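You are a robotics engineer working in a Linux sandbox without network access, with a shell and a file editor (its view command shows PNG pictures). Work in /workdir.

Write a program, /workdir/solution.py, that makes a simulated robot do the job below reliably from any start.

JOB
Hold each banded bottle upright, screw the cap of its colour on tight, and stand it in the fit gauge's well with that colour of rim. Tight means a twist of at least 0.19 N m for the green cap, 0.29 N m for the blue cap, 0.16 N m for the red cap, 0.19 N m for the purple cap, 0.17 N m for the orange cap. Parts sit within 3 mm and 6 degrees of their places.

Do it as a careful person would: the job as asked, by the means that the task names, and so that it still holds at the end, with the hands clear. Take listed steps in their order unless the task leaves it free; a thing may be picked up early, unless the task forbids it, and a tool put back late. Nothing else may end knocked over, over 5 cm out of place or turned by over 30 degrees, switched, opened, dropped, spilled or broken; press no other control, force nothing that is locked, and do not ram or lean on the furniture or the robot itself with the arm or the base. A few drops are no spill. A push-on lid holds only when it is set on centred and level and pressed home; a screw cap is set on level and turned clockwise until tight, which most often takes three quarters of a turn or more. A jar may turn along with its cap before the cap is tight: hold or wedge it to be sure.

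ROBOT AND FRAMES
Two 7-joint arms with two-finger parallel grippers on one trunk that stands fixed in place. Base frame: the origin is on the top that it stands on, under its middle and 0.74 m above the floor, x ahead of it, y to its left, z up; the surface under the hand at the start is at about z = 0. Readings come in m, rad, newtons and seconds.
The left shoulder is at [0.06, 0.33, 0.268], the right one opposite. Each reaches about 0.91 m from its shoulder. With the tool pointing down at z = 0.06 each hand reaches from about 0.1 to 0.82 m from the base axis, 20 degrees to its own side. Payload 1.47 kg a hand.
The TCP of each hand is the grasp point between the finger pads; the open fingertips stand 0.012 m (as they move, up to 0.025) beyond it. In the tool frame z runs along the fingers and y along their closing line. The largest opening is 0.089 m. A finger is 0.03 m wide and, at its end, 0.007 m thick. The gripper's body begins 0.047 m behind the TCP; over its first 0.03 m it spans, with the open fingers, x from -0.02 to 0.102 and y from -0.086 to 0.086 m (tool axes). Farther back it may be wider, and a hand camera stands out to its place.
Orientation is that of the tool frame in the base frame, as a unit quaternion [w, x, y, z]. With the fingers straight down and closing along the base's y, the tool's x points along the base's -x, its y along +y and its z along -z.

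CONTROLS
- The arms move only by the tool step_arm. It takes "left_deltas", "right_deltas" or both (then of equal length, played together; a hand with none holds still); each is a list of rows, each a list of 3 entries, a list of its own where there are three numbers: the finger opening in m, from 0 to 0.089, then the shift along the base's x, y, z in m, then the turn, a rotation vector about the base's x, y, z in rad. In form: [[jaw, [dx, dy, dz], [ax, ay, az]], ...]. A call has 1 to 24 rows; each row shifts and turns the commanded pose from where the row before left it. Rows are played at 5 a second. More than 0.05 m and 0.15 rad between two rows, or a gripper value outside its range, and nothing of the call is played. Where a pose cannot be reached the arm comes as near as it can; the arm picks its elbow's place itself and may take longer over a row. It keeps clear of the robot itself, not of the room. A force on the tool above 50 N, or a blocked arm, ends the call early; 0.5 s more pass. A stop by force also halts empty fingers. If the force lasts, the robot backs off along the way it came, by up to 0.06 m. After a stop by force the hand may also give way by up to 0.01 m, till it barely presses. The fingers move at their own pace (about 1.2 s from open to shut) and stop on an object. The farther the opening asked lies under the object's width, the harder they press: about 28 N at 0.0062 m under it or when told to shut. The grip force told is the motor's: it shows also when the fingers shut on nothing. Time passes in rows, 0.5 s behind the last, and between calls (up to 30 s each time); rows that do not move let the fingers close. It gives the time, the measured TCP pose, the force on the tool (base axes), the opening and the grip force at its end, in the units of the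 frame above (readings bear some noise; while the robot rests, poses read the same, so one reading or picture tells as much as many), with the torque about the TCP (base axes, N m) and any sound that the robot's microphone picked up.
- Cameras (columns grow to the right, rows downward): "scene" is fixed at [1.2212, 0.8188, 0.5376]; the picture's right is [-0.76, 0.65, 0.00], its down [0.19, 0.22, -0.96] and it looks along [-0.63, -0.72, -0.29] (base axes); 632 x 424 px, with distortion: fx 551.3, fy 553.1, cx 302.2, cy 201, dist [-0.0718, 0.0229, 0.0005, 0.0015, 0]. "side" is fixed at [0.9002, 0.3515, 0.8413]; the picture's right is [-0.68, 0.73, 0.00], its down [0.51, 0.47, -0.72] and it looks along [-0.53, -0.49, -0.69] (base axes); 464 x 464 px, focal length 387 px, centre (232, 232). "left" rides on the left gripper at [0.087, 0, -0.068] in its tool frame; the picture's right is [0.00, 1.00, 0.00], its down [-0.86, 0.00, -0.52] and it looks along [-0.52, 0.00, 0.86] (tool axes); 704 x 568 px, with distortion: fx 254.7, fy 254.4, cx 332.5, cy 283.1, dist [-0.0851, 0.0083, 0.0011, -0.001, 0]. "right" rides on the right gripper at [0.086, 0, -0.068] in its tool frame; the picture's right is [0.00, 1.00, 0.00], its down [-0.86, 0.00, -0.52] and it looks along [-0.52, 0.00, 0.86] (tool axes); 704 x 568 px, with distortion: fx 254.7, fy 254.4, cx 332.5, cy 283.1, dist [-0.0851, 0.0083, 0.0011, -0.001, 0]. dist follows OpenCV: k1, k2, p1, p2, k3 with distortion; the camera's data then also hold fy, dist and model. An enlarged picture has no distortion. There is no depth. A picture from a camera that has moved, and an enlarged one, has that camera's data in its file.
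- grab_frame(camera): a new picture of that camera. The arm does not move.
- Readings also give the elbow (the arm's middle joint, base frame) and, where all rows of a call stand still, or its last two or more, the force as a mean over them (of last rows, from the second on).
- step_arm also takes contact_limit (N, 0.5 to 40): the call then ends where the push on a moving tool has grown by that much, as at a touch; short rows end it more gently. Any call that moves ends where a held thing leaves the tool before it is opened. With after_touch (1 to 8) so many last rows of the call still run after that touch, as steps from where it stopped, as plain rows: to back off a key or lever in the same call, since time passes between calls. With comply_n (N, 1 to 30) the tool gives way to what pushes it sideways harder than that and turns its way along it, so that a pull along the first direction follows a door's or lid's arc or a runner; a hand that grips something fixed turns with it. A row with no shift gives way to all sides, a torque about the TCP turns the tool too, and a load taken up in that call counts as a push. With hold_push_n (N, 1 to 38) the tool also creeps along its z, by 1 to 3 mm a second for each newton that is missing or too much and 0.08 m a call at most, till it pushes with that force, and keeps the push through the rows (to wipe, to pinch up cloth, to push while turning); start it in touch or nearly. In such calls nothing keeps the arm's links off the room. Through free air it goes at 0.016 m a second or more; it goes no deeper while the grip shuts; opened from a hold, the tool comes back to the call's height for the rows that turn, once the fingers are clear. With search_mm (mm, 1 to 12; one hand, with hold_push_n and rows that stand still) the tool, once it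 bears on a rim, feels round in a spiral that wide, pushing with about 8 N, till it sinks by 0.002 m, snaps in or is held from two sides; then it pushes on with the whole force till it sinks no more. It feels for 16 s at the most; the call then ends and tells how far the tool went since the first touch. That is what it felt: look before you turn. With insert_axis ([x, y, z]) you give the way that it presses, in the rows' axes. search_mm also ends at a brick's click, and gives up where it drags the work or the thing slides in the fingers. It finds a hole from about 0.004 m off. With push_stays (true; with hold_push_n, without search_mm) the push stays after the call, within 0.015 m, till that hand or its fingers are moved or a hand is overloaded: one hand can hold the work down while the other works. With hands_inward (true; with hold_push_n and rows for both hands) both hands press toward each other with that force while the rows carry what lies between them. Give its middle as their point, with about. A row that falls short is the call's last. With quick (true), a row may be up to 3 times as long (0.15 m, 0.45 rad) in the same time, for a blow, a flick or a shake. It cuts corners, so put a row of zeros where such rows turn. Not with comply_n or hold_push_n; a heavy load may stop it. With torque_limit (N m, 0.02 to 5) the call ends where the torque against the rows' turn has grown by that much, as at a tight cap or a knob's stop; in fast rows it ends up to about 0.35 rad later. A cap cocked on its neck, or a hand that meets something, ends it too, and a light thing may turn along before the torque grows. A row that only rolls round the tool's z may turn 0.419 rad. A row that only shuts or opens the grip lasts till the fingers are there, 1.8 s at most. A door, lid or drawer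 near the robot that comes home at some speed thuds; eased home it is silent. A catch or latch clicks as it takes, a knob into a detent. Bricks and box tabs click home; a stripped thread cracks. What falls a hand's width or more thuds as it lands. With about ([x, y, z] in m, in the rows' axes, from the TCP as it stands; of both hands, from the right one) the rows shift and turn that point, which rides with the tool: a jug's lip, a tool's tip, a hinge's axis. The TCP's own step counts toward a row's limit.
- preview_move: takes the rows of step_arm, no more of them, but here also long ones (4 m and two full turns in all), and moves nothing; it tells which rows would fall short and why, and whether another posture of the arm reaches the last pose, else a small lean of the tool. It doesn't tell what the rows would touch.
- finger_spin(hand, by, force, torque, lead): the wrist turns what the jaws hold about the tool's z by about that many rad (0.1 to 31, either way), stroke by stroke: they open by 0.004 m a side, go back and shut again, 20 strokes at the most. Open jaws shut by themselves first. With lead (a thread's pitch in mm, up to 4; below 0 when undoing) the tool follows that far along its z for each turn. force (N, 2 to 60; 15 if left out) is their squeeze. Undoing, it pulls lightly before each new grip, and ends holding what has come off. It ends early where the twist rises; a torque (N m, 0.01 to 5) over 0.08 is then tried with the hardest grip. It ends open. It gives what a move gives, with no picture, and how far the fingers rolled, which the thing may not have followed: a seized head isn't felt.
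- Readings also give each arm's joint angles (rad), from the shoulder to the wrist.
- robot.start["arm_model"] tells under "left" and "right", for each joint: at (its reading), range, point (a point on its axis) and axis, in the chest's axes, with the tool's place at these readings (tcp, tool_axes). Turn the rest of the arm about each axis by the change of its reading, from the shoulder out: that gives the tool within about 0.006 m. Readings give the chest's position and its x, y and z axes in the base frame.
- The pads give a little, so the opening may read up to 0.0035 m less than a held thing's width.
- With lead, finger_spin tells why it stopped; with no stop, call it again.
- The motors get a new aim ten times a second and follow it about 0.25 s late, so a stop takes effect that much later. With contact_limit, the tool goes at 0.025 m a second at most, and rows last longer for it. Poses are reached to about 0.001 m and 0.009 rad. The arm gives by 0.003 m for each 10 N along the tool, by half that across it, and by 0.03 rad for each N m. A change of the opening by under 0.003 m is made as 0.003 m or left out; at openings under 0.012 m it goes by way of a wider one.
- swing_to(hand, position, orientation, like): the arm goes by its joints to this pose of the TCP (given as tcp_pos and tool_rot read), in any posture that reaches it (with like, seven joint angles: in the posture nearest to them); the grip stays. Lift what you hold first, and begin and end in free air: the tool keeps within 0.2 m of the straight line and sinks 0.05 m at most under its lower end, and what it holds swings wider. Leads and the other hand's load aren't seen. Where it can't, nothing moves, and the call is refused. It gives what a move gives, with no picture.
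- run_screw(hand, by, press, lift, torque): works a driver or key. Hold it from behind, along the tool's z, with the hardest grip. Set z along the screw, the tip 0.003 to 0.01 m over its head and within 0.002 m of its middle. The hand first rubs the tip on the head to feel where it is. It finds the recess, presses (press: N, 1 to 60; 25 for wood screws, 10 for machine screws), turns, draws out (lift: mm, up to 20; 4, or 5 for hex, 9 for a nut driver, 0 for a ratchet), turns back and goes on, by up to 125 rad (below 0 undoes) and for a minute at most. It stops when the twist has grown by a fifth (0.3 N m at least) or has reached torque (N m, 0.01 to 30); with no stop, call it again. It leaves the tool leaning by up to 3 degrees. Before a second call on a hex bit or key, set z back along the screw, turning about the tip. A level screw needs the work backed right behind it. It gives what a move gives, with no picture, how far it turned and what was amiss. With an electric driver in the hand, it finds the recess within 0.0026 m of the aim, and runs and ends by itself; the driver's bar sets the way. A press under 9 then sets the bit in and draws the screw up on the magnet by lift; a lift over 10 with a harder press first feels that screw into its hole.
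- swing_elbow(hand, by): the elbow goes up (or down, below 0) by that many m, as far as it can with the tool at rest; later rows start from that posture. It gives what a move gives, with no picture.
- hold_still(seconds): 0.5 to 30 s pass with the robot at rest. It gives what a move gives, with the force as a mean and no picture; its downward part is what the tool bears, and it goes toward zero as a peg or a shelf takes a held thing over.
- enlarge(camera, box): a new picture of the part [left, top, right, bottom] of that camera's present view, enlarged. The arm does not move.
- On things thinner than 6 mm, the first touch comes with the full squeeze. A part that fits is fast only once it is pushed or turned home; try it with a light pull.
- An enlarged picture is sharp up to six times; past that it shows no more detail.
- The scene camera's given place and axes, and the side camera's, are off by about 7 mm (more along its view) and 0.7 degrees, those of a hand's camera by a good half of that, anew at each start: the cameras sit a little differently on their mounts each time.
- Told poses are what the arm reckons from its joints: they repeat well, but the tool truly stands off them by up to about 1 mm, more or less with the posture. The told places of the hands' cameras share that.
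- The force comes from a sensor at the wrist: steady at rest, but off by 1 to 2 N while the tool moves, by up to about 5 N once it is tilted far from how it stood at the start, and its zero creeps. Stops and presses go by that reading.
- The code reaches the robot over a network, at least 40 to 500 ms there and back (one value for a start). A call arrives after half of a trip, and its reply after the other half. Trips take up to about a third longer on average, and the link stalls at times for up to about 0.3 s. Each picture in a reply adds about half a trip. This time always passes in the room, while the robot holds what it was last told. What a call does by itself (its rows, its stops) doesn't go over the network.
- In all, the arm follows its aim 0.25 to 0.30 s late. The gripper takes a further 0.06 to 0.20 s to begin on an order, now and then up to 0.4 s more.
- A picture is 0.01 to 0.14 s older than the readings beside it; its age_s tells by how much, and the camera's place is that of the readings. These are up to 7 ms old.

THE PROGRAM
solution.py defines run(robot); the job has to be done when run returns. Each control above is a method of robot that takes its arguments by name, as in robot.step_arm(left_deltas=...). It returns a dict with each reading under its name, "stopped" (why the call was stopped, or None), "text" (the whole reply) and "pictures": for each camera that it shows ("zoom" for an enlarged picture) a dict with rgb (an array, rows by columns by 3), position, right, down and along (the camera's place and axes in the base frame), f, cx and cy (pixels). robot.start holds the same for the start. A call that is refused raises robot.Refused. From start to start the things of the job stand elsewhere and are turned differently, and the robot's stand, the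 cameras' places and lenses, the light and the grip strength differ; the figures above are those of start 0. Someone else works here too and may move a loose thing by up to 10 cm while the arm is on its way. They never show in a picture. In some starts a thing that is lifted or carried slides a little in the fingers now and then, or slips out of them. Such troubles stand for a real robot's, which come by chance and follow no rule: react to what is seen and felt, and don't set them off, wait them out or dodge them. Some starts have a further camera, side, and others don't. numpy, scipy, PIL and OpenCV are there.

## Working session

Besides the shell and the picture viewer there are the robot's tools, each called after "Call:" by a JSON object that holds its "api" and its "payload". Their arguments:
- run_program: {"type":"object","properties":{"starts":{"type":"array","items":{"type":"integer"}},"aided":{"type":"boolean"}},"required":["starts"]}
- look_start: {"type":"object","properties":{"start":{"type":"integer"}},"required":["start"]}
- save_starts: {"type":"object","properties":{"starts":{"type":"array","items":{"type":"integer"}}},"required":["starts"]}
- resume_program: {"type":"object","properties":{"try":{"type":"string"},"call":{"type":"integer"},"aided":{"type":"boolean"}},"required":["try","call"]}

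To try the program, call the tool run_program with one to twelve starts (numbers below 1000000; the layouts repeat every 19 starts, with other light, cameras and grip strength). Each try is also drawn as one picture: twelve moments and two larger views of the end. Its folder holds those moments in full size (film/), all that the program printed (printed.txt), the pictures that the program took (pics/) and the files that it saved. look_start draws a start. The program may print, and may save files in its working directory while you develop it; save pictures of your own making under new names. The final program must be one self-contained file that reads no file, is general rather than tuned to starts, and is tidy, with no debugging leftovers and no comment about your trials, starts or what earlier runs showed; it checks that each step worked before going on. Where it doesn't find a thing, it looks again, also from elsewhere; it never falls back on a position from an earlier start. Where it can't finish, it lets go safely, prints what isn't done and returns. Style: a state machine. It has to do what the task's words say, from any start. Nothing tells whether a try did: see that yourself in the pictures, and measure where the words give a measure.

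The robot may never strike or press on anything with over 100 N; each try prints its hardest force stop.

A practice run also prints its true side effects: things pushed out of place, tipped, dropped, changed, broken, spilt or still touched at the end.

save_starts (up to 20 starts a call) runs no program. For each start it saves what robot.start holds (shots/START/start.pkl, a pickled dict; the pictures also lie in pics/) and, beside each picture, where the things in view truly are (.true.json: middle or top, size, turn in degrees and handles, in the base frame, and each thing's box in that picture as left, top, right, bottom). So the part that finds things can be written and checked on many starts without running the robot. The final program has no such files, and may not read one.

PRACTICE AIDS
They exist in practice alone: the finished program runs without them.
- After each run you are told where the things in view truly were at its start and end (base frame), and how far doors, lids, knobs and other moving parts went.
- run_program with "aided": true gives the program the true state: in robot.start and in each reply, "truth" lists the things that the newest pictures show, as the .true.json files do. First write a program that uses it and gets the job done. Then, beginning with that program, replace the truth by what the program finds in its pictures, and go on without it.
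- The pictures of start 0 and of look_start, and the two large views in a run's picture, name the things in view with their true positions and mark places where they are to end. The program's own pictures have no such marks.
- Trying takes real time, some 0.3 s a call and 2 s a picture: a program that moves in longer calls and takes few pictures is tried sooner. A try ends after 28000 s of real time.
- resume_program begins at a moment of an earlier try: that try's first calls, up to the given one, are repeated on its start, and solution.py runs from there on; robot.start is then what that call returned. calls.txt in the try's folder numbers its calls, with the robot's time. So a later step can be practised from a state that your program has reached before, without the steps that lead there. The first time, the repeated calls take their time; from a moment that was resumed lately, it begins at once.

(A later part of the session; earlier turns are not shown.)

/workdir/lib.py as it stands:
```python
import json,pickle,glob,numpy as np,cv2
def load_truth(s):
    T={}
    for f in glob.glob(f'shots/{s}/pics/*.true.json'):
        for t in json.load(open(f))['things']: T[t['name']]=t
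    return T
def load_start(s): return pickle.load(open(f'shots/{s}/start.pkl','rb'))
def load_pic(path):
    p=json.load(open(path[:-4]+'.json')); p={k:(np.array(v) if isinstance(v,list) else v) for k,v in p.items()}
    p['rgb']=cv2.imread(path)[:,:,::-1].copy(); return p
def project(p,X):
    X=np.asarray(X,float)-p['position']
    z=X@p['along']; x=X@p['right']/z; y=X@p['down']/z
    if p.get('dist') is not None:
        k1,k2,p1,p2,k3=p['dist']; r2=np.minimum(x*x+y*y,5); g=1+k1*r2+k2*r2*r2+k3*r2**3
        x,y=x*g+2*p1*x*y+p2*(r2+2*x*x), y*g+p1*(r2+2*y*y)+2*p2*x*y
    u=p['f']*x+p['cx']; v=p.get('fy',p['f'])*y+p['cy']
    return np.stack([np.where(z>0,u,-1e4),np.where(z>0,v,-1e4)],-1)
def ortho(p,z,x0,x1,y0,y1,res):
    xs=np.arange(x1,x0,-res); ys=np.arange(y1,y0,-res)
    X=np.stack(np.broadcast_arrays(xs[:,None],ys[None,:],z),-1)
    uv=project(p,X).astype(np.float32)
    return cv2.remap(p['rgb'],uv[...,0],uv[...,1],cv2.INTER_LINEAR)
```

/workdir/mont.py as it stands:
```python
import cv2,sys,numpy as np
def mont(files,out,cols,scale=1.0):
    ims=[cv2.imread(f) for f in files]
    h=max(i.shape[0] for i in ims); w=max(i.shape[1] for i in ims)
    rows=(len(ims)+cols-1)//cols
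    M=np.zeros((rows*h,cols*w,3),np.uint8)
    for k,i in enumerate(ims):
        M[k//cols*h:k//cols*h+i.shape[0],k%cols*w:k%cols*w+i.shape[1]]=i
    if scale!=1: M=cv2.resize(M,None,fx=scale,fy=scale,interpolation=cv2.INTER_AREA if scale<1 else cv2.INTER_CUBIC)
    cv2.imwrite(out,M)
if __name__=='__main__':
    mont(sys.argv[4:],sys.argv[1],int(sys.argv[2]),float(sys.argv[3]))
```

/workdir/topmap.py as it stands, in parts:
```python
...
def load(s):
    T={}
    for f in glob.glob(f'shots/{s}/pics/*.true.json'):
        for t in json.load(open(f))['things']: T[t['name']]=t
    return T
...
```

Call:
{"api": "run_program", "payload": {"starts": [19,20,23,26,28,31,32,33,35,36,100,1001], "aided": true}}

```text
start 19: the program ran to its end; ended at 82 s after 49 calls; force stops 0; side effects: none; picture: runs/011_start19/film.png
truly, at the start (base frame, m): fit gauge middle [0.416, -0.116, 0.027], turned -41.0 degrees; green banded bottle middle [0.585, -0.278, 0.065], turned 135.0 degrees; blue banded bottle middle [0.654, -0.235, 0.069], turned -125.0 degrees; red banded bottle middle [0.559, -0.357, 0.079], turned -41.0 degrees; purple banded bottle middle [0.517, -0.477, 0.079], turned 174.0 degrees; orange banded bottle middle [0.698, -0.432, 0.085], turned -32.0 degrees; green cap middle [0.174, 0.062, 0.013], turned 35.0 degrees; blue cap middle [0.193, 0.161, 0.013], turned 35.0 degrees; red cap middle [0.273, 0.046, 0.013], turned 35.0 degrees; purple cap middle [0.233, 0.103, 0.013], turned 35.0 degrees; orange cap middle [0.134, 0.119, 0.013], turned 35.0 degrees; cap tray middle [0.204, 0.083, 0.006], turned 125.0 degrees; bottle tray middle [0.612, -0.371, 0.006], turned 135.0 degrees
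truly, at the end (base frame, m): fit gauge middle [0.416, -0.116, 0.027], turned -41.0 degrees; green banded bottle middle [0.585, -0.278, 0.065], turned 135.0 degrees; blue banded bottle middle [0.654, -0.235, 0.069], turned -125.0 degrees; red banded bottle middle [0.559, -0.357, 0.079], turned -41.0 degrees; purple banded bottle middle [0.517, -0.477, 0.079], turned 174.0 degrees; orange banded bottle middle [0.698, -0.432, 0.085], turned -32.0 degrees; green cap middle [0.174, 0.062, 0.013], turned 35.0 degrees; blue cap middle [0.193, 0.161, 0.013], turned 35.0 degrees; red cap middle [0.273, 0.046, 0.013], turned 35.0 degrees; purple cap middle [0.233, 0.103, 0.013], turned 35.0 degrees; orange cap middle [0.134, 0.119, 0.013], turned 35.0 degrees; bottle tray middle [0.612, -0.371, 0.006], turned 135.0 degrees

start 20: the program ran to its end; ended at 74 s after 50 calls; force stops 0; side effects: none; picture: runs/011_start20/film.png
truly, at the start (base frame, m): fit gauge middle [0.349, -0.199, 0.027], turned 120.0 degrees; green banded bottle middle [0.585, -0.278, 0.065], turned 135.0 degrees; blue banded bottle middle [0.706, -0.381, 0.073], turned -64.0 degrees; red banded bottle middle [0.664, -0.245, 0.075], turned 49.0 degrees; purple banded bottle middle [0.538, -0.384, 0.083], turned -75.0 degrees; orange banded bottle middle [0.642, -0.474, 0.085], turned 146.0 degrees; green cap middle [0.156, 0.064, 0.013], turned 55.0 degrees; blue cap middle [0.14, 0.163, 0.013], turned 55.0 degrees; red cap middle [0.255, 0.082, 0.013], turned 55.0 degrees; purple cap middle [0.197, 0.122, 0.013], turned 55.0 degrees; orange cap middle [0.099, 0.104, 0.013], turned 55.0 degrees; bottle tray middle [0.612, -0.371, 0.006], turned 135.0 degrees;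 cap tray middle [0.177, 0.093, 0.006], turned 145.0 degrees
truly, at the end (base frame, m): fit gauge middle [0.349, -0.199, 0.027], turned 120.0 degrees; green banded bottle middle [0.585, -0.278, 0.065], turned 135.0 degrees; blue banded bottle middle [0.706, -0.381, 0.073], turned -64.0 degrees; red banded bottle middle [0.664, -0.245, 0.075], turned 49.0 degrees; purple banded bottle middle [0.538, -0.384, 0.083], turned -75.0 degrees; orange banded bottle middle [0.642, -0.474, 0.085], turned 146.0 degrees; green cap middle [0.156, 0.064, 0.013], turned 55.0 degrees; blue cap middle [0.14, 0.163, 0.013], turned 55.0 degrees; red cap middle [0.255, 0.082, 0.013], turned 55.0 degrees; purple cap middle [0.197, 0.122, 0.013], turned 55.0 degrees; orange cap middle [0.099, 0.104, 0.013], turned 55.0 degrees; bottle tray middle [0.612, -0.371, 0.006], turned 135.0 degrees

start 23: the program ran to its end; ended at 84 s after 52 calls; force stops 0; side effects: none; picture: runs/011_start23/film.png
truly, at the start (base frame, m): fit gauge middle [0.425, -0.237, 0.027], turned 15.0 degrees; green banded bottle middle [0.652, -0.334, 0.065], turned 137.0 degrees; blue banded bottle middle [0.776, -0.45, 0.073], turned 137.0 degrees; red banded bottle middle [0.72, -0.376, 0.079], turned -95.0 degrees; purple banded bottle middle [0.539, -0.507, 0.079], turned 22.0 degrees; orange banded bottle middle [0.713, -0.537, 0.085], turned -116.0 degrees; green cap middle [0.209, -0.005, 0.013], turned 38.0 degrees; blue cap middle [0.223, 0.094, 0.013], turned 38.0 degrees; red cap middle [0.309, -0.016, 0.013], turned 38.0 degrees; purple cap middle [0.266, 0.039, 0.013], turned 38.0 degrees; orange cap middle [0.166, 0.05, 0.013], turned 38.0 degrees; cap tray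 middle [0.238, 0.017, 0.006], turned 128.0 degrees; bottle tray middle [0.682, -0.426, 0.006], turned 137.0 degrees
truly, at the end (base frame, m): fit gauge middle [0.425, -0.237, 0.027], turned 15.0 degrees; green banded bottle middle [0.652, -0.334, 0.065], turned 137.0 degrees; blue banded bottle middle [0.776, -0.45, 0.073], turned 137.0 degrees; red banded bottle middle [0.72, -0.376, 0.079], turned -95.0 degrees; purple banded bottle middle [0.539, -0.507, 0.079], turned 22.0 degrees; orange banded bottle middle [0.713, -0.537, 0.085], turned -116.0 degrees; green cap middle [0.209, -0.005, 0.013], turned 38.0 degrees; blue cap middle [0.223, 0.094, 0.013], turned 38.0 degrees; red cap middle [0.309, -0.016, 0.013], turned 38.0 degrees; purple cap middle [0.266, 0.039, 0.013], turned 38.0 degrees; orange cap middle [0.166, 0.05, 0.013], turned 38.0 degrees; bottle tray middle [0.682, -0.426, 0.006], turned 137.0 degrees

start 26: the program ran to its end; ended at 66 s after 47 calls; force stops 0; side effects: none; picture: runs/011_start26/film.png
truly, at the start (base frame, m): fit gauge middle [0.301, -0.109, 0.027], turned 11.0 degrees; green banded bottle middle [0.521, -0.192, 0.065], turned 134.0 degrees; blue banded bottle middle [0.516, -0.466, 0.069], turned 43.0 degrees; red banded bottle middle [0.491, -0.279, 0.079], turned 129.0 degrees; purple banded bottle middle [0.39, -0.342, 0.079], turned -18.0 degrees; orange banded bottle middle [0.594, -0.379, 0.085], turned 139.0 degrees; green cap middle [0.105, 0.097, 0.013], turned 57.0 degrees; blue cap middle [0.084, 0.195, 0.013], turned 57.0 degrees; red cap middle [0.202, 0.12, 0.013], turned 57.0 degrees; purple cap middle [0.143, 0.157, 0.013], turned 57.0 degrees; orange cap middle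 [0.046, 0.134, 0.013], turned 57.0 degrees; bottle tray middle [0.546, -0.286, 0.006], turned 134.0 degrees
truly, at the end (base frame, m): fit gauge middle [0.301, -0.109, 0.027], turned 11.0 degrees; green banded bottle middle [0.521, -0.192, 0.065], turned 134.0 degrees; blue banded bottle middle [0.516, -0.466, 0.069], turned 43.0 degrees; red banded bottle middle [0.491, -0.279, 0.079], turned 129.0 degrees; purple banded bottle middle [0.39, -0.342, 0.079], turned -18.0 degrees; orange banded bottle middle [0.594, -0.379, 0.085], turned 139.0 degrees; green cap middle [0.105, 0.097, 0.013], turned 57.0 degrees; blue cap middle [0.084, 0.195, 0.013], turned 57.0 degrees; red cap middle [0.202, 0.12, 0.013], turned 57.0 degrees; purple cap middle [0.143, 0.157, 0.013], turned 57.0 degrees; orange cap middle [0.046, 0.134, 0.013], turned 57.0 degrees; bottle tray middle [0.546, -0.286, 0.006], turned 134.0 degrees

start 28: the program ran to its end; ended at 82 s after 47 calls; force stops 0; side effects: none; picture: runs/011_start28/film.png
truly, at the start (base frame, m): fit gauge middle [0.272, -0.12, 0.027], turned 57.0 degrees; green banded bottle middle [0.479, -0.172, 0.065], turned 135.0 degrees; blue banded bottle middle [0.379, -0.347, 0.069], turned 100.0 degrees; red banded bottle middle [0.612, -0.196, 0.075], turned -54.0 degrees; purple banded bottle middle [0.43, -0.239, 0.083], turned 65.0 degrees; orange banded bottle middle [0.575, -0.326, 0.085], turned 99.0 degrees; green cap middle [0.113, 0.106, 0.013], turned 50.0 degrees; blue cap middle [0.106, 0.206, 0.013], turned 50.0 degrees; red cap middle [0.213, 0.115, 0.013], turned 50.0 degrees; purple cap middle [0.16, 0.161, 0.013], turned 50.0 degrees; orange cap middle [0.06, 0.151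, 0.013], turned 50.0 degrees; bottle tray middle [0.506, -0.265, 0.006], turned 135.0 degrees; cap tray middle [0.136, 0.133, 0.006], turned 140.0 degrees
truly, at the end (base frame, m): fit gauge middle [0.272, -0.12, 0.027], turned 57.0 degrees; green banded bottle middle [0.479, -0.172, 0.065], turned 135.0 degrees; blue banded bottle middle [0.379, -0.347, 0.069], turned 100.0 degrees; red banded bottle middle [0.612, -0.196, 0.075], turned -54.0 degrees; purple banded bottle middle [0.43, -0.239, 0.083], turned 65.0 degrees; orange banded bottle middle [0.575, -0.326, 0.085], turned 99.0 degrees; green cap middle [0.113, 0.106, 0.013], turned 50.0 degrees; blue cap middle [0.106, 0.206, 0.013], turned 50.0 degrees; red cap middle [0.213, 0.115, 0.013], turned 50.0 degrees; purple cap middle [0.16, 0.161, 0.013], turned 50.0 degrees; orange cap middle [0.06, 0.151, 0.013], turned 50.0 degrees; bottle tray middle [0.506, -0.265, 0.006], turned 135.0 degrees

start 31: the program ran to its end; ended at 77 s after 52 calls; force stops 0; side effects: none; picture: runs/011_start31/film.png
truly, at the start (base frame, m): fit gauge middle [0.475, -0.357, 0.027], turned -23.0 degrees; green banded bottle middle [0.726, -0.419, 0.065], turned 135.0 degrees; blue banded bottle middle [0.81, -0.593, 0.073], turned -133.0 degrees; red banded bottle middle [0.803, -0.48, 0.079], turned -58.0 degrees; purple banded bottle middle [0.691, -0.511, 0.083], turned 135.0 degrees; orange banded bottle middle [0.65, -0.599, 0.081], turned -76.0 degrees; green cap middle [0.263, -0.08, 0.013], turned 21.0 degrees; blue cap middle [0.305, 0.012, 0.013], turned 21.0 degrees; red cap middle [0.355, -0.119, 0.013], turned 21.0 degrees; purple cap middle [0.33, -0.053, 0.013],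 turned 21.0 degrees; orange cap middle [0.237, -0.014, 0.013], turned 21.0 degrees; cap tray middle [0.296, -0.067, 0.006], turned 111.0 degrees
truly, at the end (base frame, m): fit gauge middle [0.475, -0.357, 0.027], turned -23.0 degrees; green banded bottle middle [0.726, -0.419, 0.065], turned 135.0 degrees; blue banded bottle middle [0.81, -0.593, 0.073], turned -133.0 degrees; red banded bottle middle [0.803, -0.48, 0.079], turned -58.0 degrees; purple banded bottle middle [0.691, -0.511, 0.083], turned 135.0 degrees; orange banded bottle middle [0.65, -0.599, 0.081], turned -76.0 degrees; green cap middle [0.263, -0.08, 0.013], turned 21.0 degrees; blue cap middle [0.305, 0.012, 0.013], turned 21.0 degrees; red cap middle [0.355, -0.119, 0.013], turned 21.0 degrees; purple cap middle [0.33, -0.053, 0.013], turned 21.0 degrees; orange cap middle [0.237, -0.014, 0.013], turned 21.0 degrees; bottle tray middle [0.753, -0.513, 0.006], turned 135.0 degrees

start 32: the program ran to its end; ended at 78 s after 56 calls; force stops 0; side effects: none; picture: runs/011_start32/film.png
truly, at the start (base frame, m): fit gauge middle [0.507, -0.315, 0.027], turned -145.0 degrees; green banded bottle middle [0.729, -0.415, 0.065], turned 140.0 degrees; blue banded bottle middle [0.687, -0.645, 0.069], turned 124.0 degrees; red banded bottle middle [0.874, -0.526, 0.079], turned 22.0 degrees; purple banded bottle middle [0.702, -0.508, 0.083], turned 140.0 degrees; orange banded bottle middle [0.626, -0.585, 0.081], turned 40.0 degrees; green cap middle [0.291, -0.087, 0.013], turned 45.0 degrees; blue cap middle [0.292, 0.013, 0.013], turned 45.0 degrees; red cap middle [0.391, -0.086, 0.013], turned 45.0 degrees; purple cap middle [0.342, -0.036, 0.013],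 turned 45.0 degrees; orange cap middle [0.241, -0.038, 0.013], turned 45.0 degrees; cap tray middle [0.316, -0.062, 0.006], turned 135.0 degrees
truly, at the end (base frame, m): fit gauge middle [0.507, -0.315, 0.027], turned -145.0 degrees; green banded bottle middle [0.729, -0.415, 0.065], turned 140.0 degrees; blue banded bottle middle [0.687, -0.645, 0.069], turned 124.0 degrees; red banded bottle middle [0.874, -0.526, 0.079], turned 22.0 degrees; purple banded bottle middle [0.702, -0.508, 0.083], turned 140.0 degrees; orange banded bottle middle [0.626, -0.585, 0.081], turned 40.0 degrees; green cap middle [0.291, -0.087, 0.013], turned 45.0 degrees; blue cap middle [0.292, 0.013, 0.013], turned 45.0 degrees; red cap middle [0.391, -0.086, 0.013], turned 45.0 degrees; purple cap middle [0.342, -0.036, 0.013], turned 45.0 degrees; orange cap middle [0.241, -0.038, 0.013], turned 45.0 degrees; bottle tray middle [0.764, -0.505, 0.006], turned 140.0 degrees

start 33: the program ran to its end; ended at 61 s after 45 calls; force stops 0; side effects: none; picture: runs/011_start33/film.png
truly, at the start (base frame, m): fit gauge middle [0.295, -0.122, 0.027], turned 49.0 degrees; green banded bottle middle [0.485, -0.196, 0.065], turned 137.0 degrees; blue banded bottle middle [0.57, -0.387, 0.073], turned 58.0 degrees; red banded bottle middle [0.605, -0.187, 0.075], turned -32.0 degrees; purple banded bottle middle [0.431, -0.379, 0.079], turned -21.0 degrees; orange banded bottle middle [0.534, -0.264, 0.085], turned 43.0 degrees; green cap middle [0.147, 0.088, 0.013], turned 59.0 degrees; blue cap middle [0.124, 0.186, 0.013], turned 59.0 degrees; red cap middle [0.244, 0.115, 0.013], turned 59.0 degrees; purple cap middle [0.184, 0.15, 0.013], turned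 59.0 degrees; orange cap middle [0.087, 0.124, 0.013], turned 59.0 degrees; bottle tray middle [0.516, -0.288, 0.006], turned 137.0 degrees; cap tray middle [0.166, 0.119, 0.006], turned 149.0 degrees
truly, at the end (base frame, m): fit gauge middle [0.295, -0.122, 0.027], turned 49.0 degrees; green banded bottle middle [0.485, -0.196, 0.065], turned 137.0 degrees; blue banded bottle middle [0.57, -0.387, 0.073], turned 58.0 degrees; red banded bottle middle [0.605, -0.187, 0.075], turned -32.0 degrees; purple banded bottle middle [0.431, -0.379, 0.079], turned -21.0 degrees; orange banded bottle middle [0.534, -0.264, 0.085], turned 43.0 degrees; green cap middle [0.147, 0.088, 0.013], turned 59.0 degrees; blue cap middle [0.124, 0.186, 0.013], turned 59.0 degrees; red cap middle [0.244, 0.115, 0.013], turned 59.0 degrees; purple cap middle [0.184, 0.15, 0.013], turned 59.0 degrees; orange cap middle [0.087, 0.124, 0.013], turned 59.0 degrees; bottle tray middle [0.516, -0.288, 0.006], turned 137.0 degrees

start 35: the program ran to its end; ended at 71 s after 47 calls; force stops 0; side effects: none; picture: runs/011_start35/film.png
truly, at the start (base frame, m): fit gauge middle [0.414, -0.177, 0.027], turned -131.0 degrees; green banded bottle middle [0.585, -0.278, 0.065], turned 135.0 degrees; blue banded bottle middle [0.674, -0.431, 0.073], turned -127.0 degrees; red banded bottle middle [0.601, -0.369, 0.079], turned -128.0 degrees; purple banded bottle middle [0.519, -0.455, 0.079], turned -38.0 degrees; orange banded bottle middle [0.767, -0.352, 0.081], turned -104.0 degrees; green cap middle [0.156, 0.047, 0.013], turned 41.0 degrees; blue cap middle [0.165, 0.147, 0.013], turned 41.0 degrees; red cap middle [0.256, 0.041, 0.013], turned 41.0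 degrees; purple cap middle [0.211, 0.094, 0.013], turned 41.0 degrees; orange cap middle [0.11, 0.1, 0.013], turned 41.0 degrees; bottle tray middle [0.612, -0.371, 0.006], turned 135.0 degrees; cap tray middle [0.183, 0.071, 0.006], turned 131.0 degrees
truly, at the end (base frame, m): fit gauge middle [0.414, -0.177, 0.027], turned -131.0 degrees; green banded bottle middle [0.585, -0.278, 0.065], turned 135.0 degrees; blue banded bottle middle [0.674, -0.431, 0.073], turned -127.0 degrees; red banded bottle middle [0.601, -0.369, 0.079], turned -128.0 degrees; purple banded bottle middle [0.519, -0.455, 0.079], turned -38.0 degrees; orange banded bottle middle [0.767, -0.352, 0.081], turned -104.0 degrees; green cap middle [0.156, 0.047, 0.013], turned 41.0 degrees; blue cap middle [0.165, 0.147, 0.013], turned 41.0 degrees; red cap middle [0.256, 0.041, 0.013], turned 41.0 degrees; purple cap middle [0.211, 0.094, 0.013], turned 41.0 degrees; orange cap middle [0.11, 0.1, 0.013], turned 41.0 degrees; bottle tray middle [0.612, -0.371, 0.006], turned 135.0 degrees

start 36: the program ran to its end; ended at 78 s after 48 calls; force stops 0; side effects: none; picture: runs/011_start36/film.png
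truly, at the start (base frame, m): fit gauge middle [0.321, -0.22, 0.027], turned 122.0 degrees; green banded bottle middle [0.585, -0.278, 0.065], turned 135.0 degrees; blue banded bottle middle [0.781, -0.362, 0.069], turned -121.0 degrees; red banded bottle middle [0.549, -0.502, 0.075], turned -40.0 degrees; purple banded bottle middle [0.573, -0.378, 0.083], turned -65.0 degrees; orange banded bottle middle [0.658, -0.345, 0.085], turned 133.0 degrees; green cap middle [0.147, 0.052, 0.013], turned 58.0 degrees; blue cap middle [0.125, 0.15, 0.013], turned 58.0 degrees; red cap middle [0.244, 0.077, 0.013], turned 58.0 degrees; purple cap middle [0.185, 0.113, 0.013], turned 58.0 degrees; orange cap middle [0.087, 0.089, 0.013], turned 58.0 degrees; bottle tray middle [0.612, -0.371, 0.006], turned 135.0 degrees
truly, at the end (base frame, m): fit gauge middle [0.321, -0.22, 0.027], turned 122.0 degrees; green banded bottle middle [0.585, -0.278, 0.065], turned 135.0 degrees; blue banded bottle middle [0.781, -0.362, 0.069], turned -121.0 degrees; red banded bottle middle [0.549, -0.502, 0.075], turned -40.0 degrees; purple banded bottle middle [0.573, -0.378, 0.083], turned -65.0 degrees; orange banded bottle middle [0.658, -0.345, 0.085], turned 133.0 degrees; green cap middle [0.147, 0.052, 0.013], turned 58.0 degrees; blue cap middle [0.125, 0.15, 0.013], turned 58.0 degrees; red cap middle [0.244, 0.077, 0.013], turned 58.0 degrees; purple cap middle [0.185, 0.113, 0.013], turned 58.0 degrees; orange cap middle [0.087, 0.089, 0.013], turned 58.0 degrees; bottle tray middle [0.612, -0.371, 0.006], turned 135.0 degrees

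start 100: the program ran to its end; ended at 71 s after 51 calls; force stops 0; side effects: none; picture: runs/011_start100/film.png
truly, at the start (base frame, m): fit gauge middle [0.444, -0.235, 0.027], turned -120.0 degrees; green banded bottle middle [0.673, -0.325, 0.065], turned 128.0 degrees; blue banded bottle middle [0.791, -0.458, 0.073], turned 1.0 degrees; red banded bottle middle [0.725, -0.393, 0.079], turned 128.0 degrees; purple banded bottle middle [0.528, -0.486, 0.079], turned -89.0 degrees; orange banded bottle middle [0.661, -0.434, 0.085], turned -59.0 degrees; green cap middle [0.246, -0.022, 0.013], turned 53.0 degrees; blue cap middle [0.232, 0.078, 0.013], turned 53.0 degrees; red cap middle [0.345, -0.006, 0.013], turned 53.0 degrees; purple cap middle [0.289, 0.036, 0.013], turned 53.0 degrees; orange cap middle [0.19, 0.02, 0.013], turned 53.0 degrees; cap tray middle [0.267, 0.007, 0.006], turned 143.0 degrees; bottle tray middle [0.688, -0.421, 0.006], turned 128.0 degrees
truly, at the end (base frame, m): fit gauge middle [0.444, -0.235, 0.027], turned -120.0 degrees; green banded bottle middle [0.673, -0.325, 0.065], turned 128.0 degrees; blue banded bottle middle [0.791, -0.458, 0.073], turned 1.0 degrees; red banded bottle middle [0.725, -0.393, 0.079], turned 128.0 degrees; purple banded bottle middle [0.528, -0.486, 0.079], turned -89.0 degrees; orange banded bottle middle [0.661, -0.434, 0.085], turned -59.0 degrees; green cap middle [0.246, -0.022, 0.013], turned 53.0 degrees; blue cap middle [0.232, 0.078, 0.013], turned 53.0 degrees; red cap middle [0.345, -0.006, 0.013], turned 53.0 degrees; purple cap middle [0.289, 0.036, 0.013], turned 53.0 degrees; orange cap middle [0.19, 0.02, 0.013], turned 53.0 degrees; bottle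 tray middle [0.688, -0.421, 0.006], turned 128.0 degrees

start 1001: the program ran to its end; ended at 79 s after 56 calls; force stops 0; side effects: none; picture: runs/011_start1001/film.png
truly, at the start (base frame, m): fit gauge middle [0.507, -0.315, 0.027], turned -145.0 degrees; green banded bottle middle [0.729, -0.414, 0.065], turned 140.0 degrees; blue banded bottle middle [0.687, -0.645, 0.069], turned 124.0 degrees; red banded bottle middle [0.874, -0.526, 0.079], turned 22.0 degrees; purple banded bottle middle [0.702, -0.508, 0.083], turned 140.0 degrees; orange banded bottle middle [0.626, -0.585, 0.081], turned 40.0 degrees; green cap middle [0.291, -0.087, 0.013], turned 45.0 degrees; blue cap middle [0.292, 0.013, 0.013], turned 45.0 degrees; red cap middle [0.391, -0.085, 0.013], turned 45.0 degrees; purple cap middle [0.342, -0.036, 0.013], turned 45.0 degrees; orange cap middle [0.241, -0.038, 0.013], turned 45.0 degrees; cap tray middle [0.316, -0.062, 0.006], turned 135.0 degrees
truly, at the end (base frame, m): fit gauge middle [0.507, -0.315, 0.027], turned -145.0 degrees; green banded bottle middle [0.729, -0.414, 0.065], turned 140.0 degrees; blue banded bottle middle [0.687, -0.645, 0.069], turned 124.0 degrees; red banded bottle middle [0.874, -0.526, 0.079], turned 22.0 degrees; purple banded bottle middle [0.702, -0.508, 0.083], turned 140.0 degrees; orange banded bottle middle [0.626, -0.585, 0.081], turned 40.0 degrees; green cap middle [0.291, -0.087, 0.013], turned 45.0 degrees; blue cap middle [0.292, 0.013, 0.013], turned 45.0 degrees; red cap middle [0.391, -0.085, 0.013], turned 45.0 degrees; purple cap middle [0.342, -0.036, 0.013], turned 45.0 degrees; orange cap middle [0.241, -0.038, 0.013], turned 45.0 degrees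; bottle tray middle [0.764, -0.505, 0.006], turned 140.0 degrees
```

```bash
cd /workdir; python3 mont.py v/a.png 4 0.7 $(for d in runs/011_*; do ls $d/pics/*right.png | sed -n 2p; done); python3 mont.py v/b.png 4 0.7 $(for d in runs/011_*; do ls $d/pics/*right.png | sed -n 12p; done); cat runs/011_start19/pics/$(ls runs/011_start19/pics | grep right.json | sed -n 2p)
```

```text
{"position": [0.4176, 0.0264, 0.4092], "right": [0.7067, -0.7075, -0.0], "down": [-0.6541, -0.6533, 0.3813], "along": [-0.2698, -0.2695, -0.9245], "f": 254.7, "cx": 332.5, "cy": 283.1, "fy": 254.4, "dist": [-0.0851, 0.0083, 0.0011, -0.001, 0], "model": "radial", "age_s": 0.021}
```

View /workdir/v/a.png

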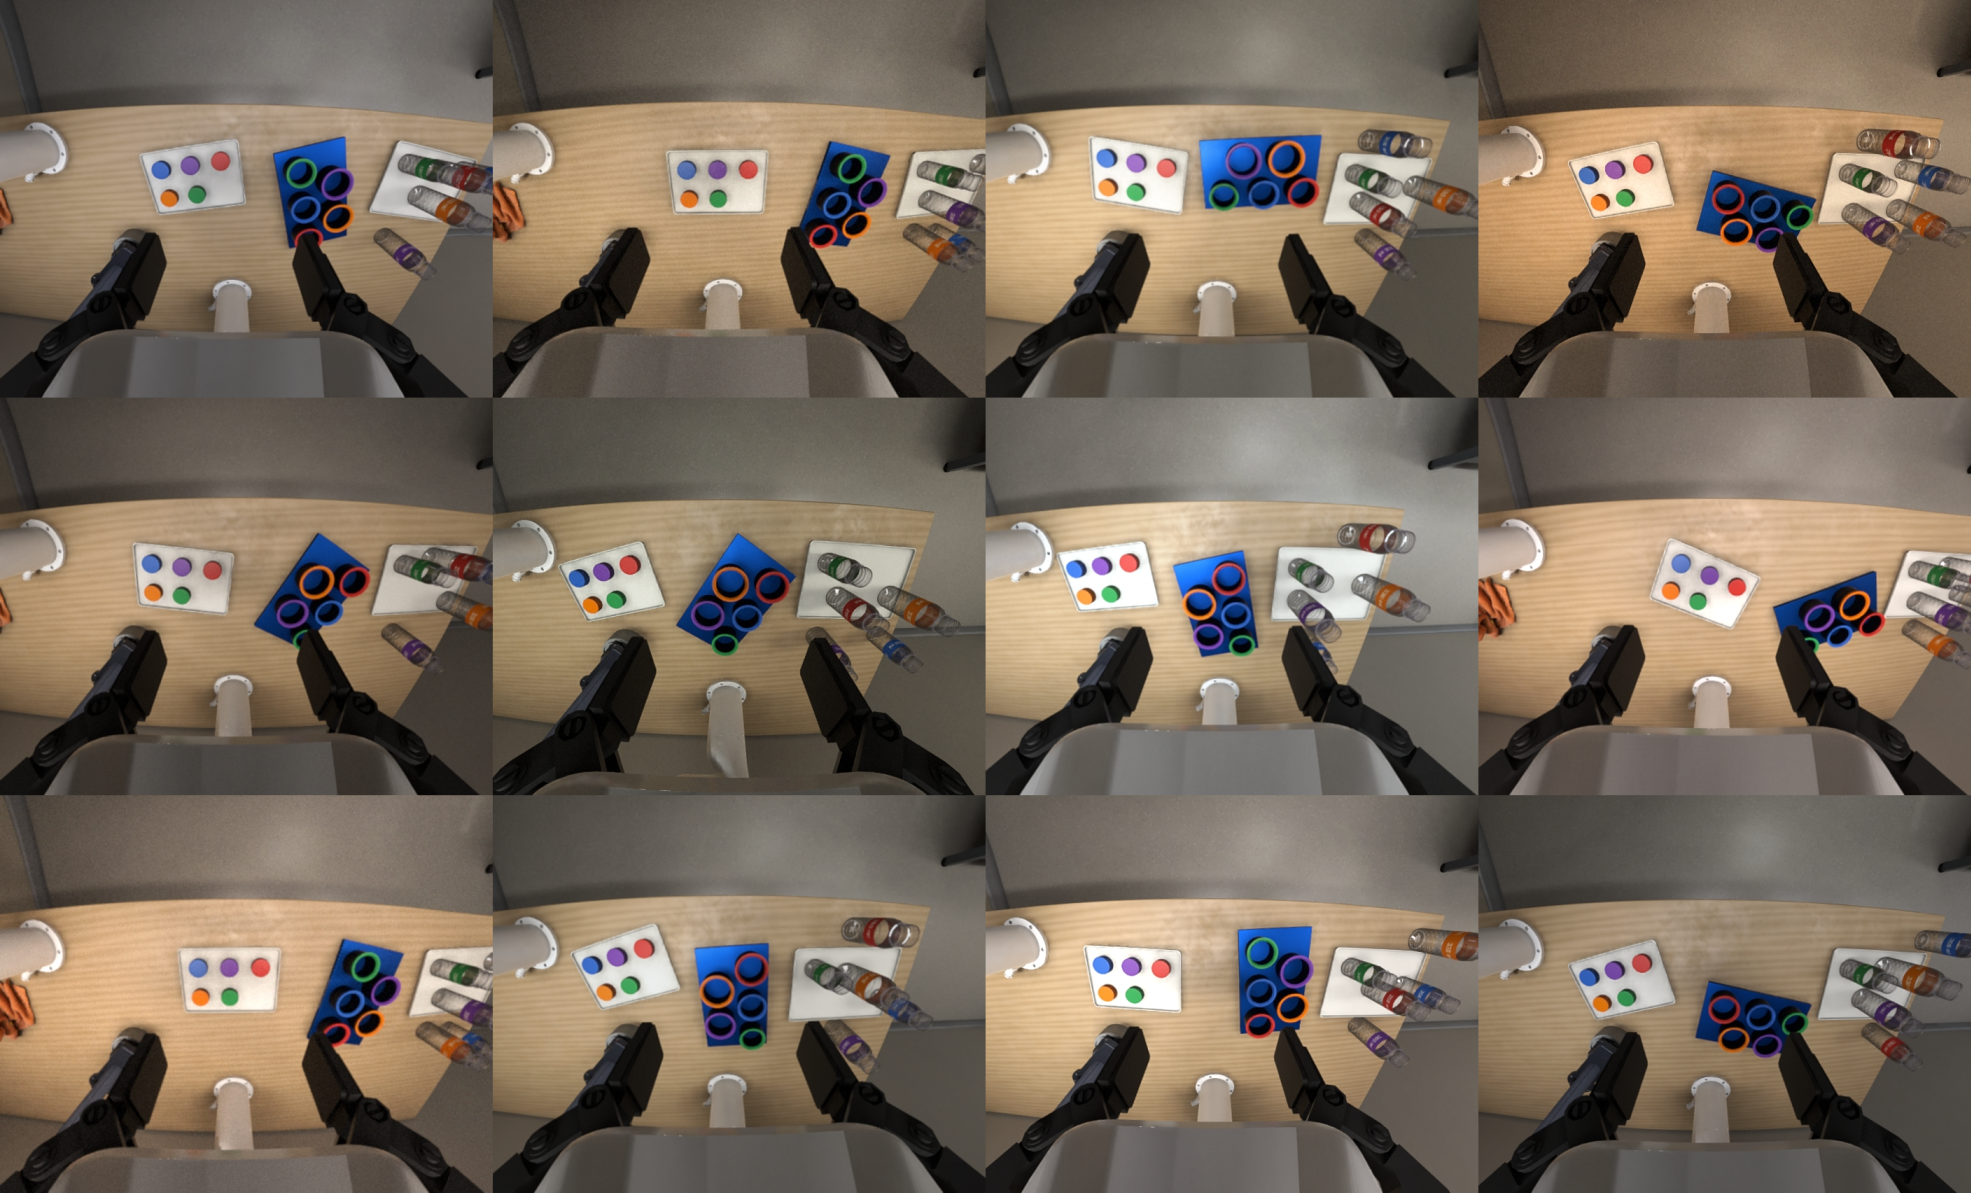

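View /workdir/v/b.png

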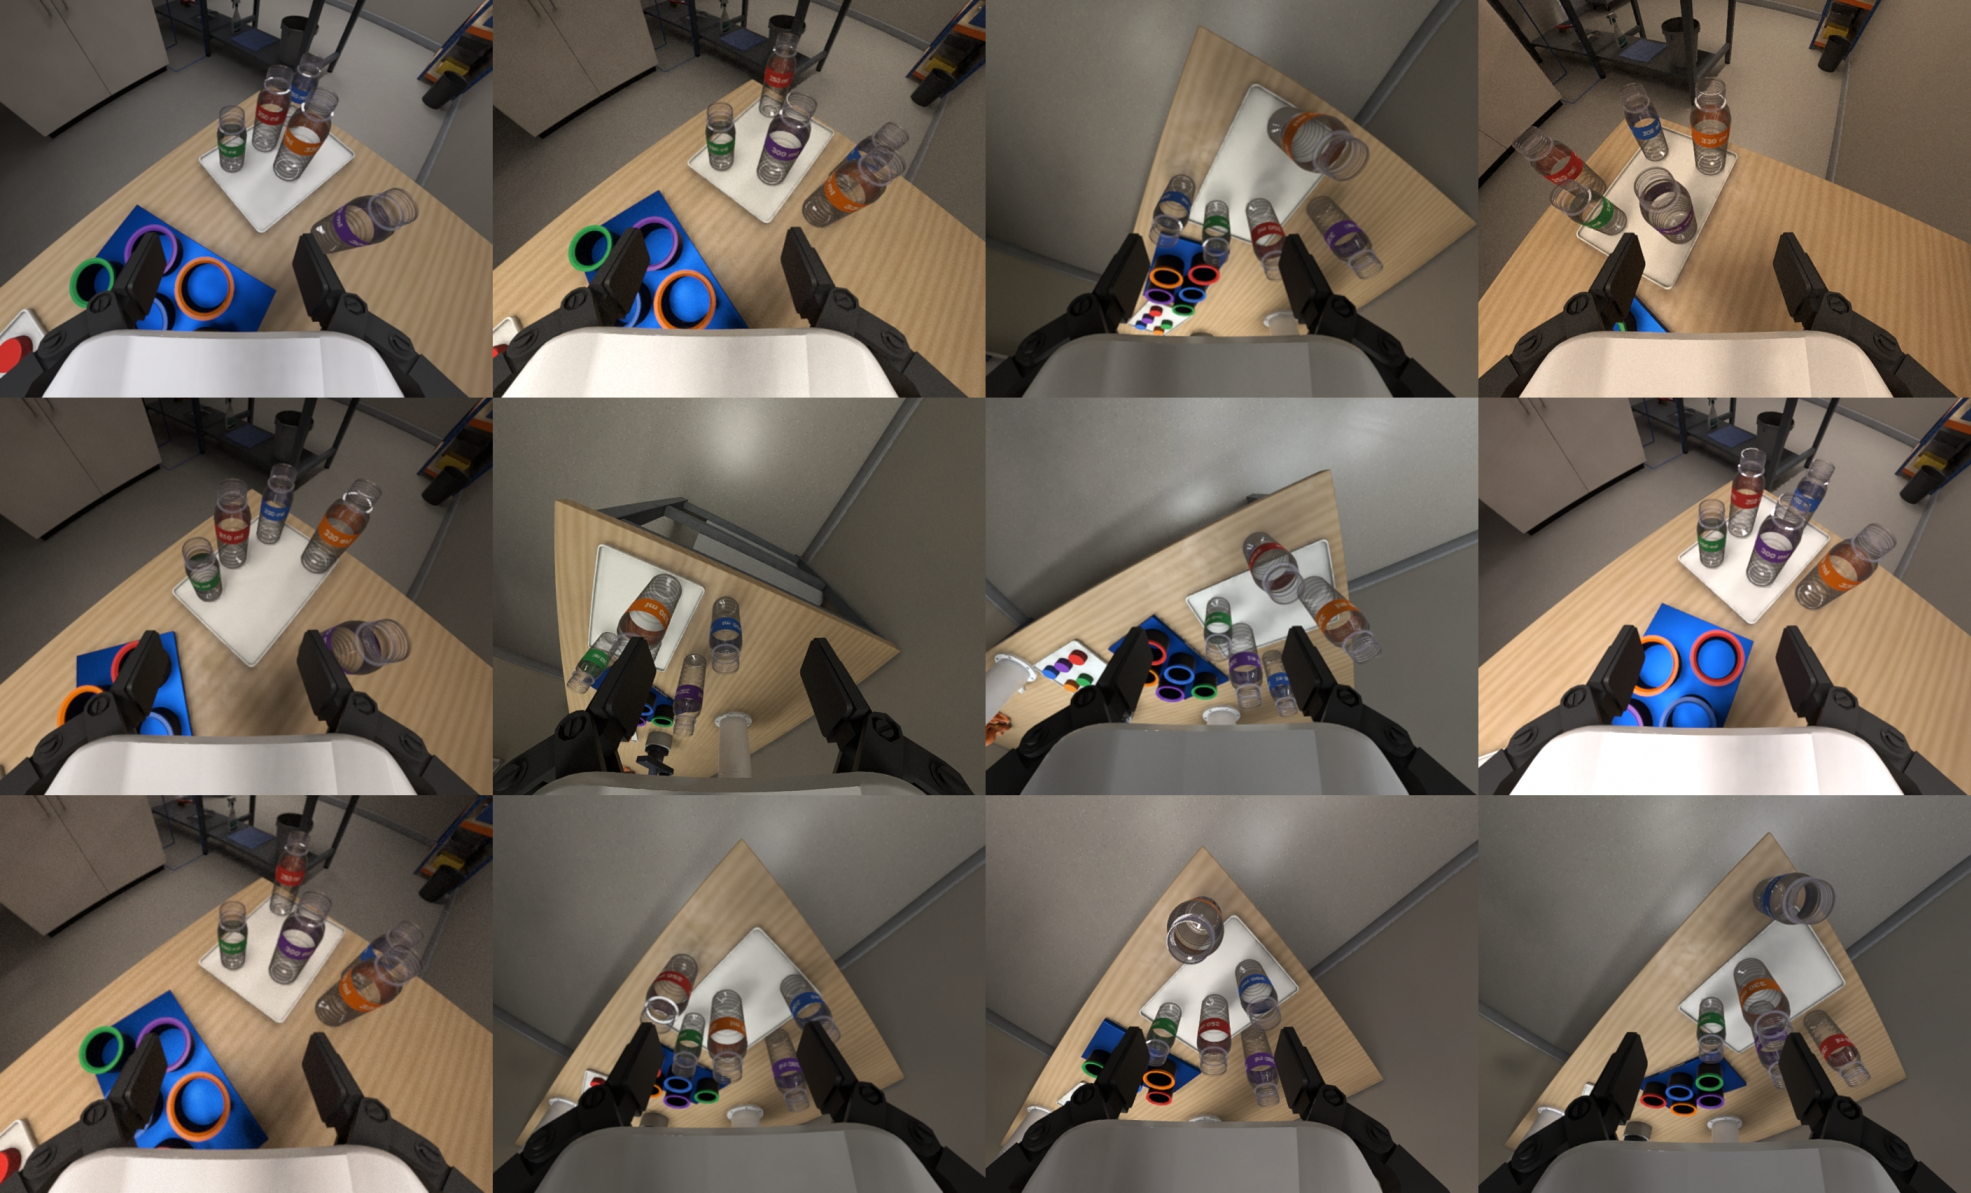

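```bash
cd /workdir && cat > ds.py <<'E'
import glob,json,numpy as np,cv2
from lib import load_pic
def dataset(pat='runs/011_*'):
    for d in sorted(glob.glob(pat)):
        m=json.load(open(d+'/meta.json')); fs=sorted(glob.glob(d+'/pics/*right.png'))[1:]
        yield d,m['truth'],list(zip(m['tags'],fs))
E
python3 - <<'E'
from ds import *
from lib import project
ims=[]
for d,T,fs in list(dataset())[::2]:
    p=load_pic(fs[4][1]); uv=project(p,np.array([*T['fit gauge']['centre'][:2],.054])).astype(int)
    ims.append(cv2.resize(p['rgb'][max(0,uv[1]-130):uv[1]+110,uv[0]-140:uv[0]+140,::-1],(700,600),interpolation=cv2.INTER_CUBIC))
cv2.imwrite('v/a.png',np.vstack([np.hstack(ims[:3]),np.hstack(ims[3:])]))
E
```

```text
(no output)
```

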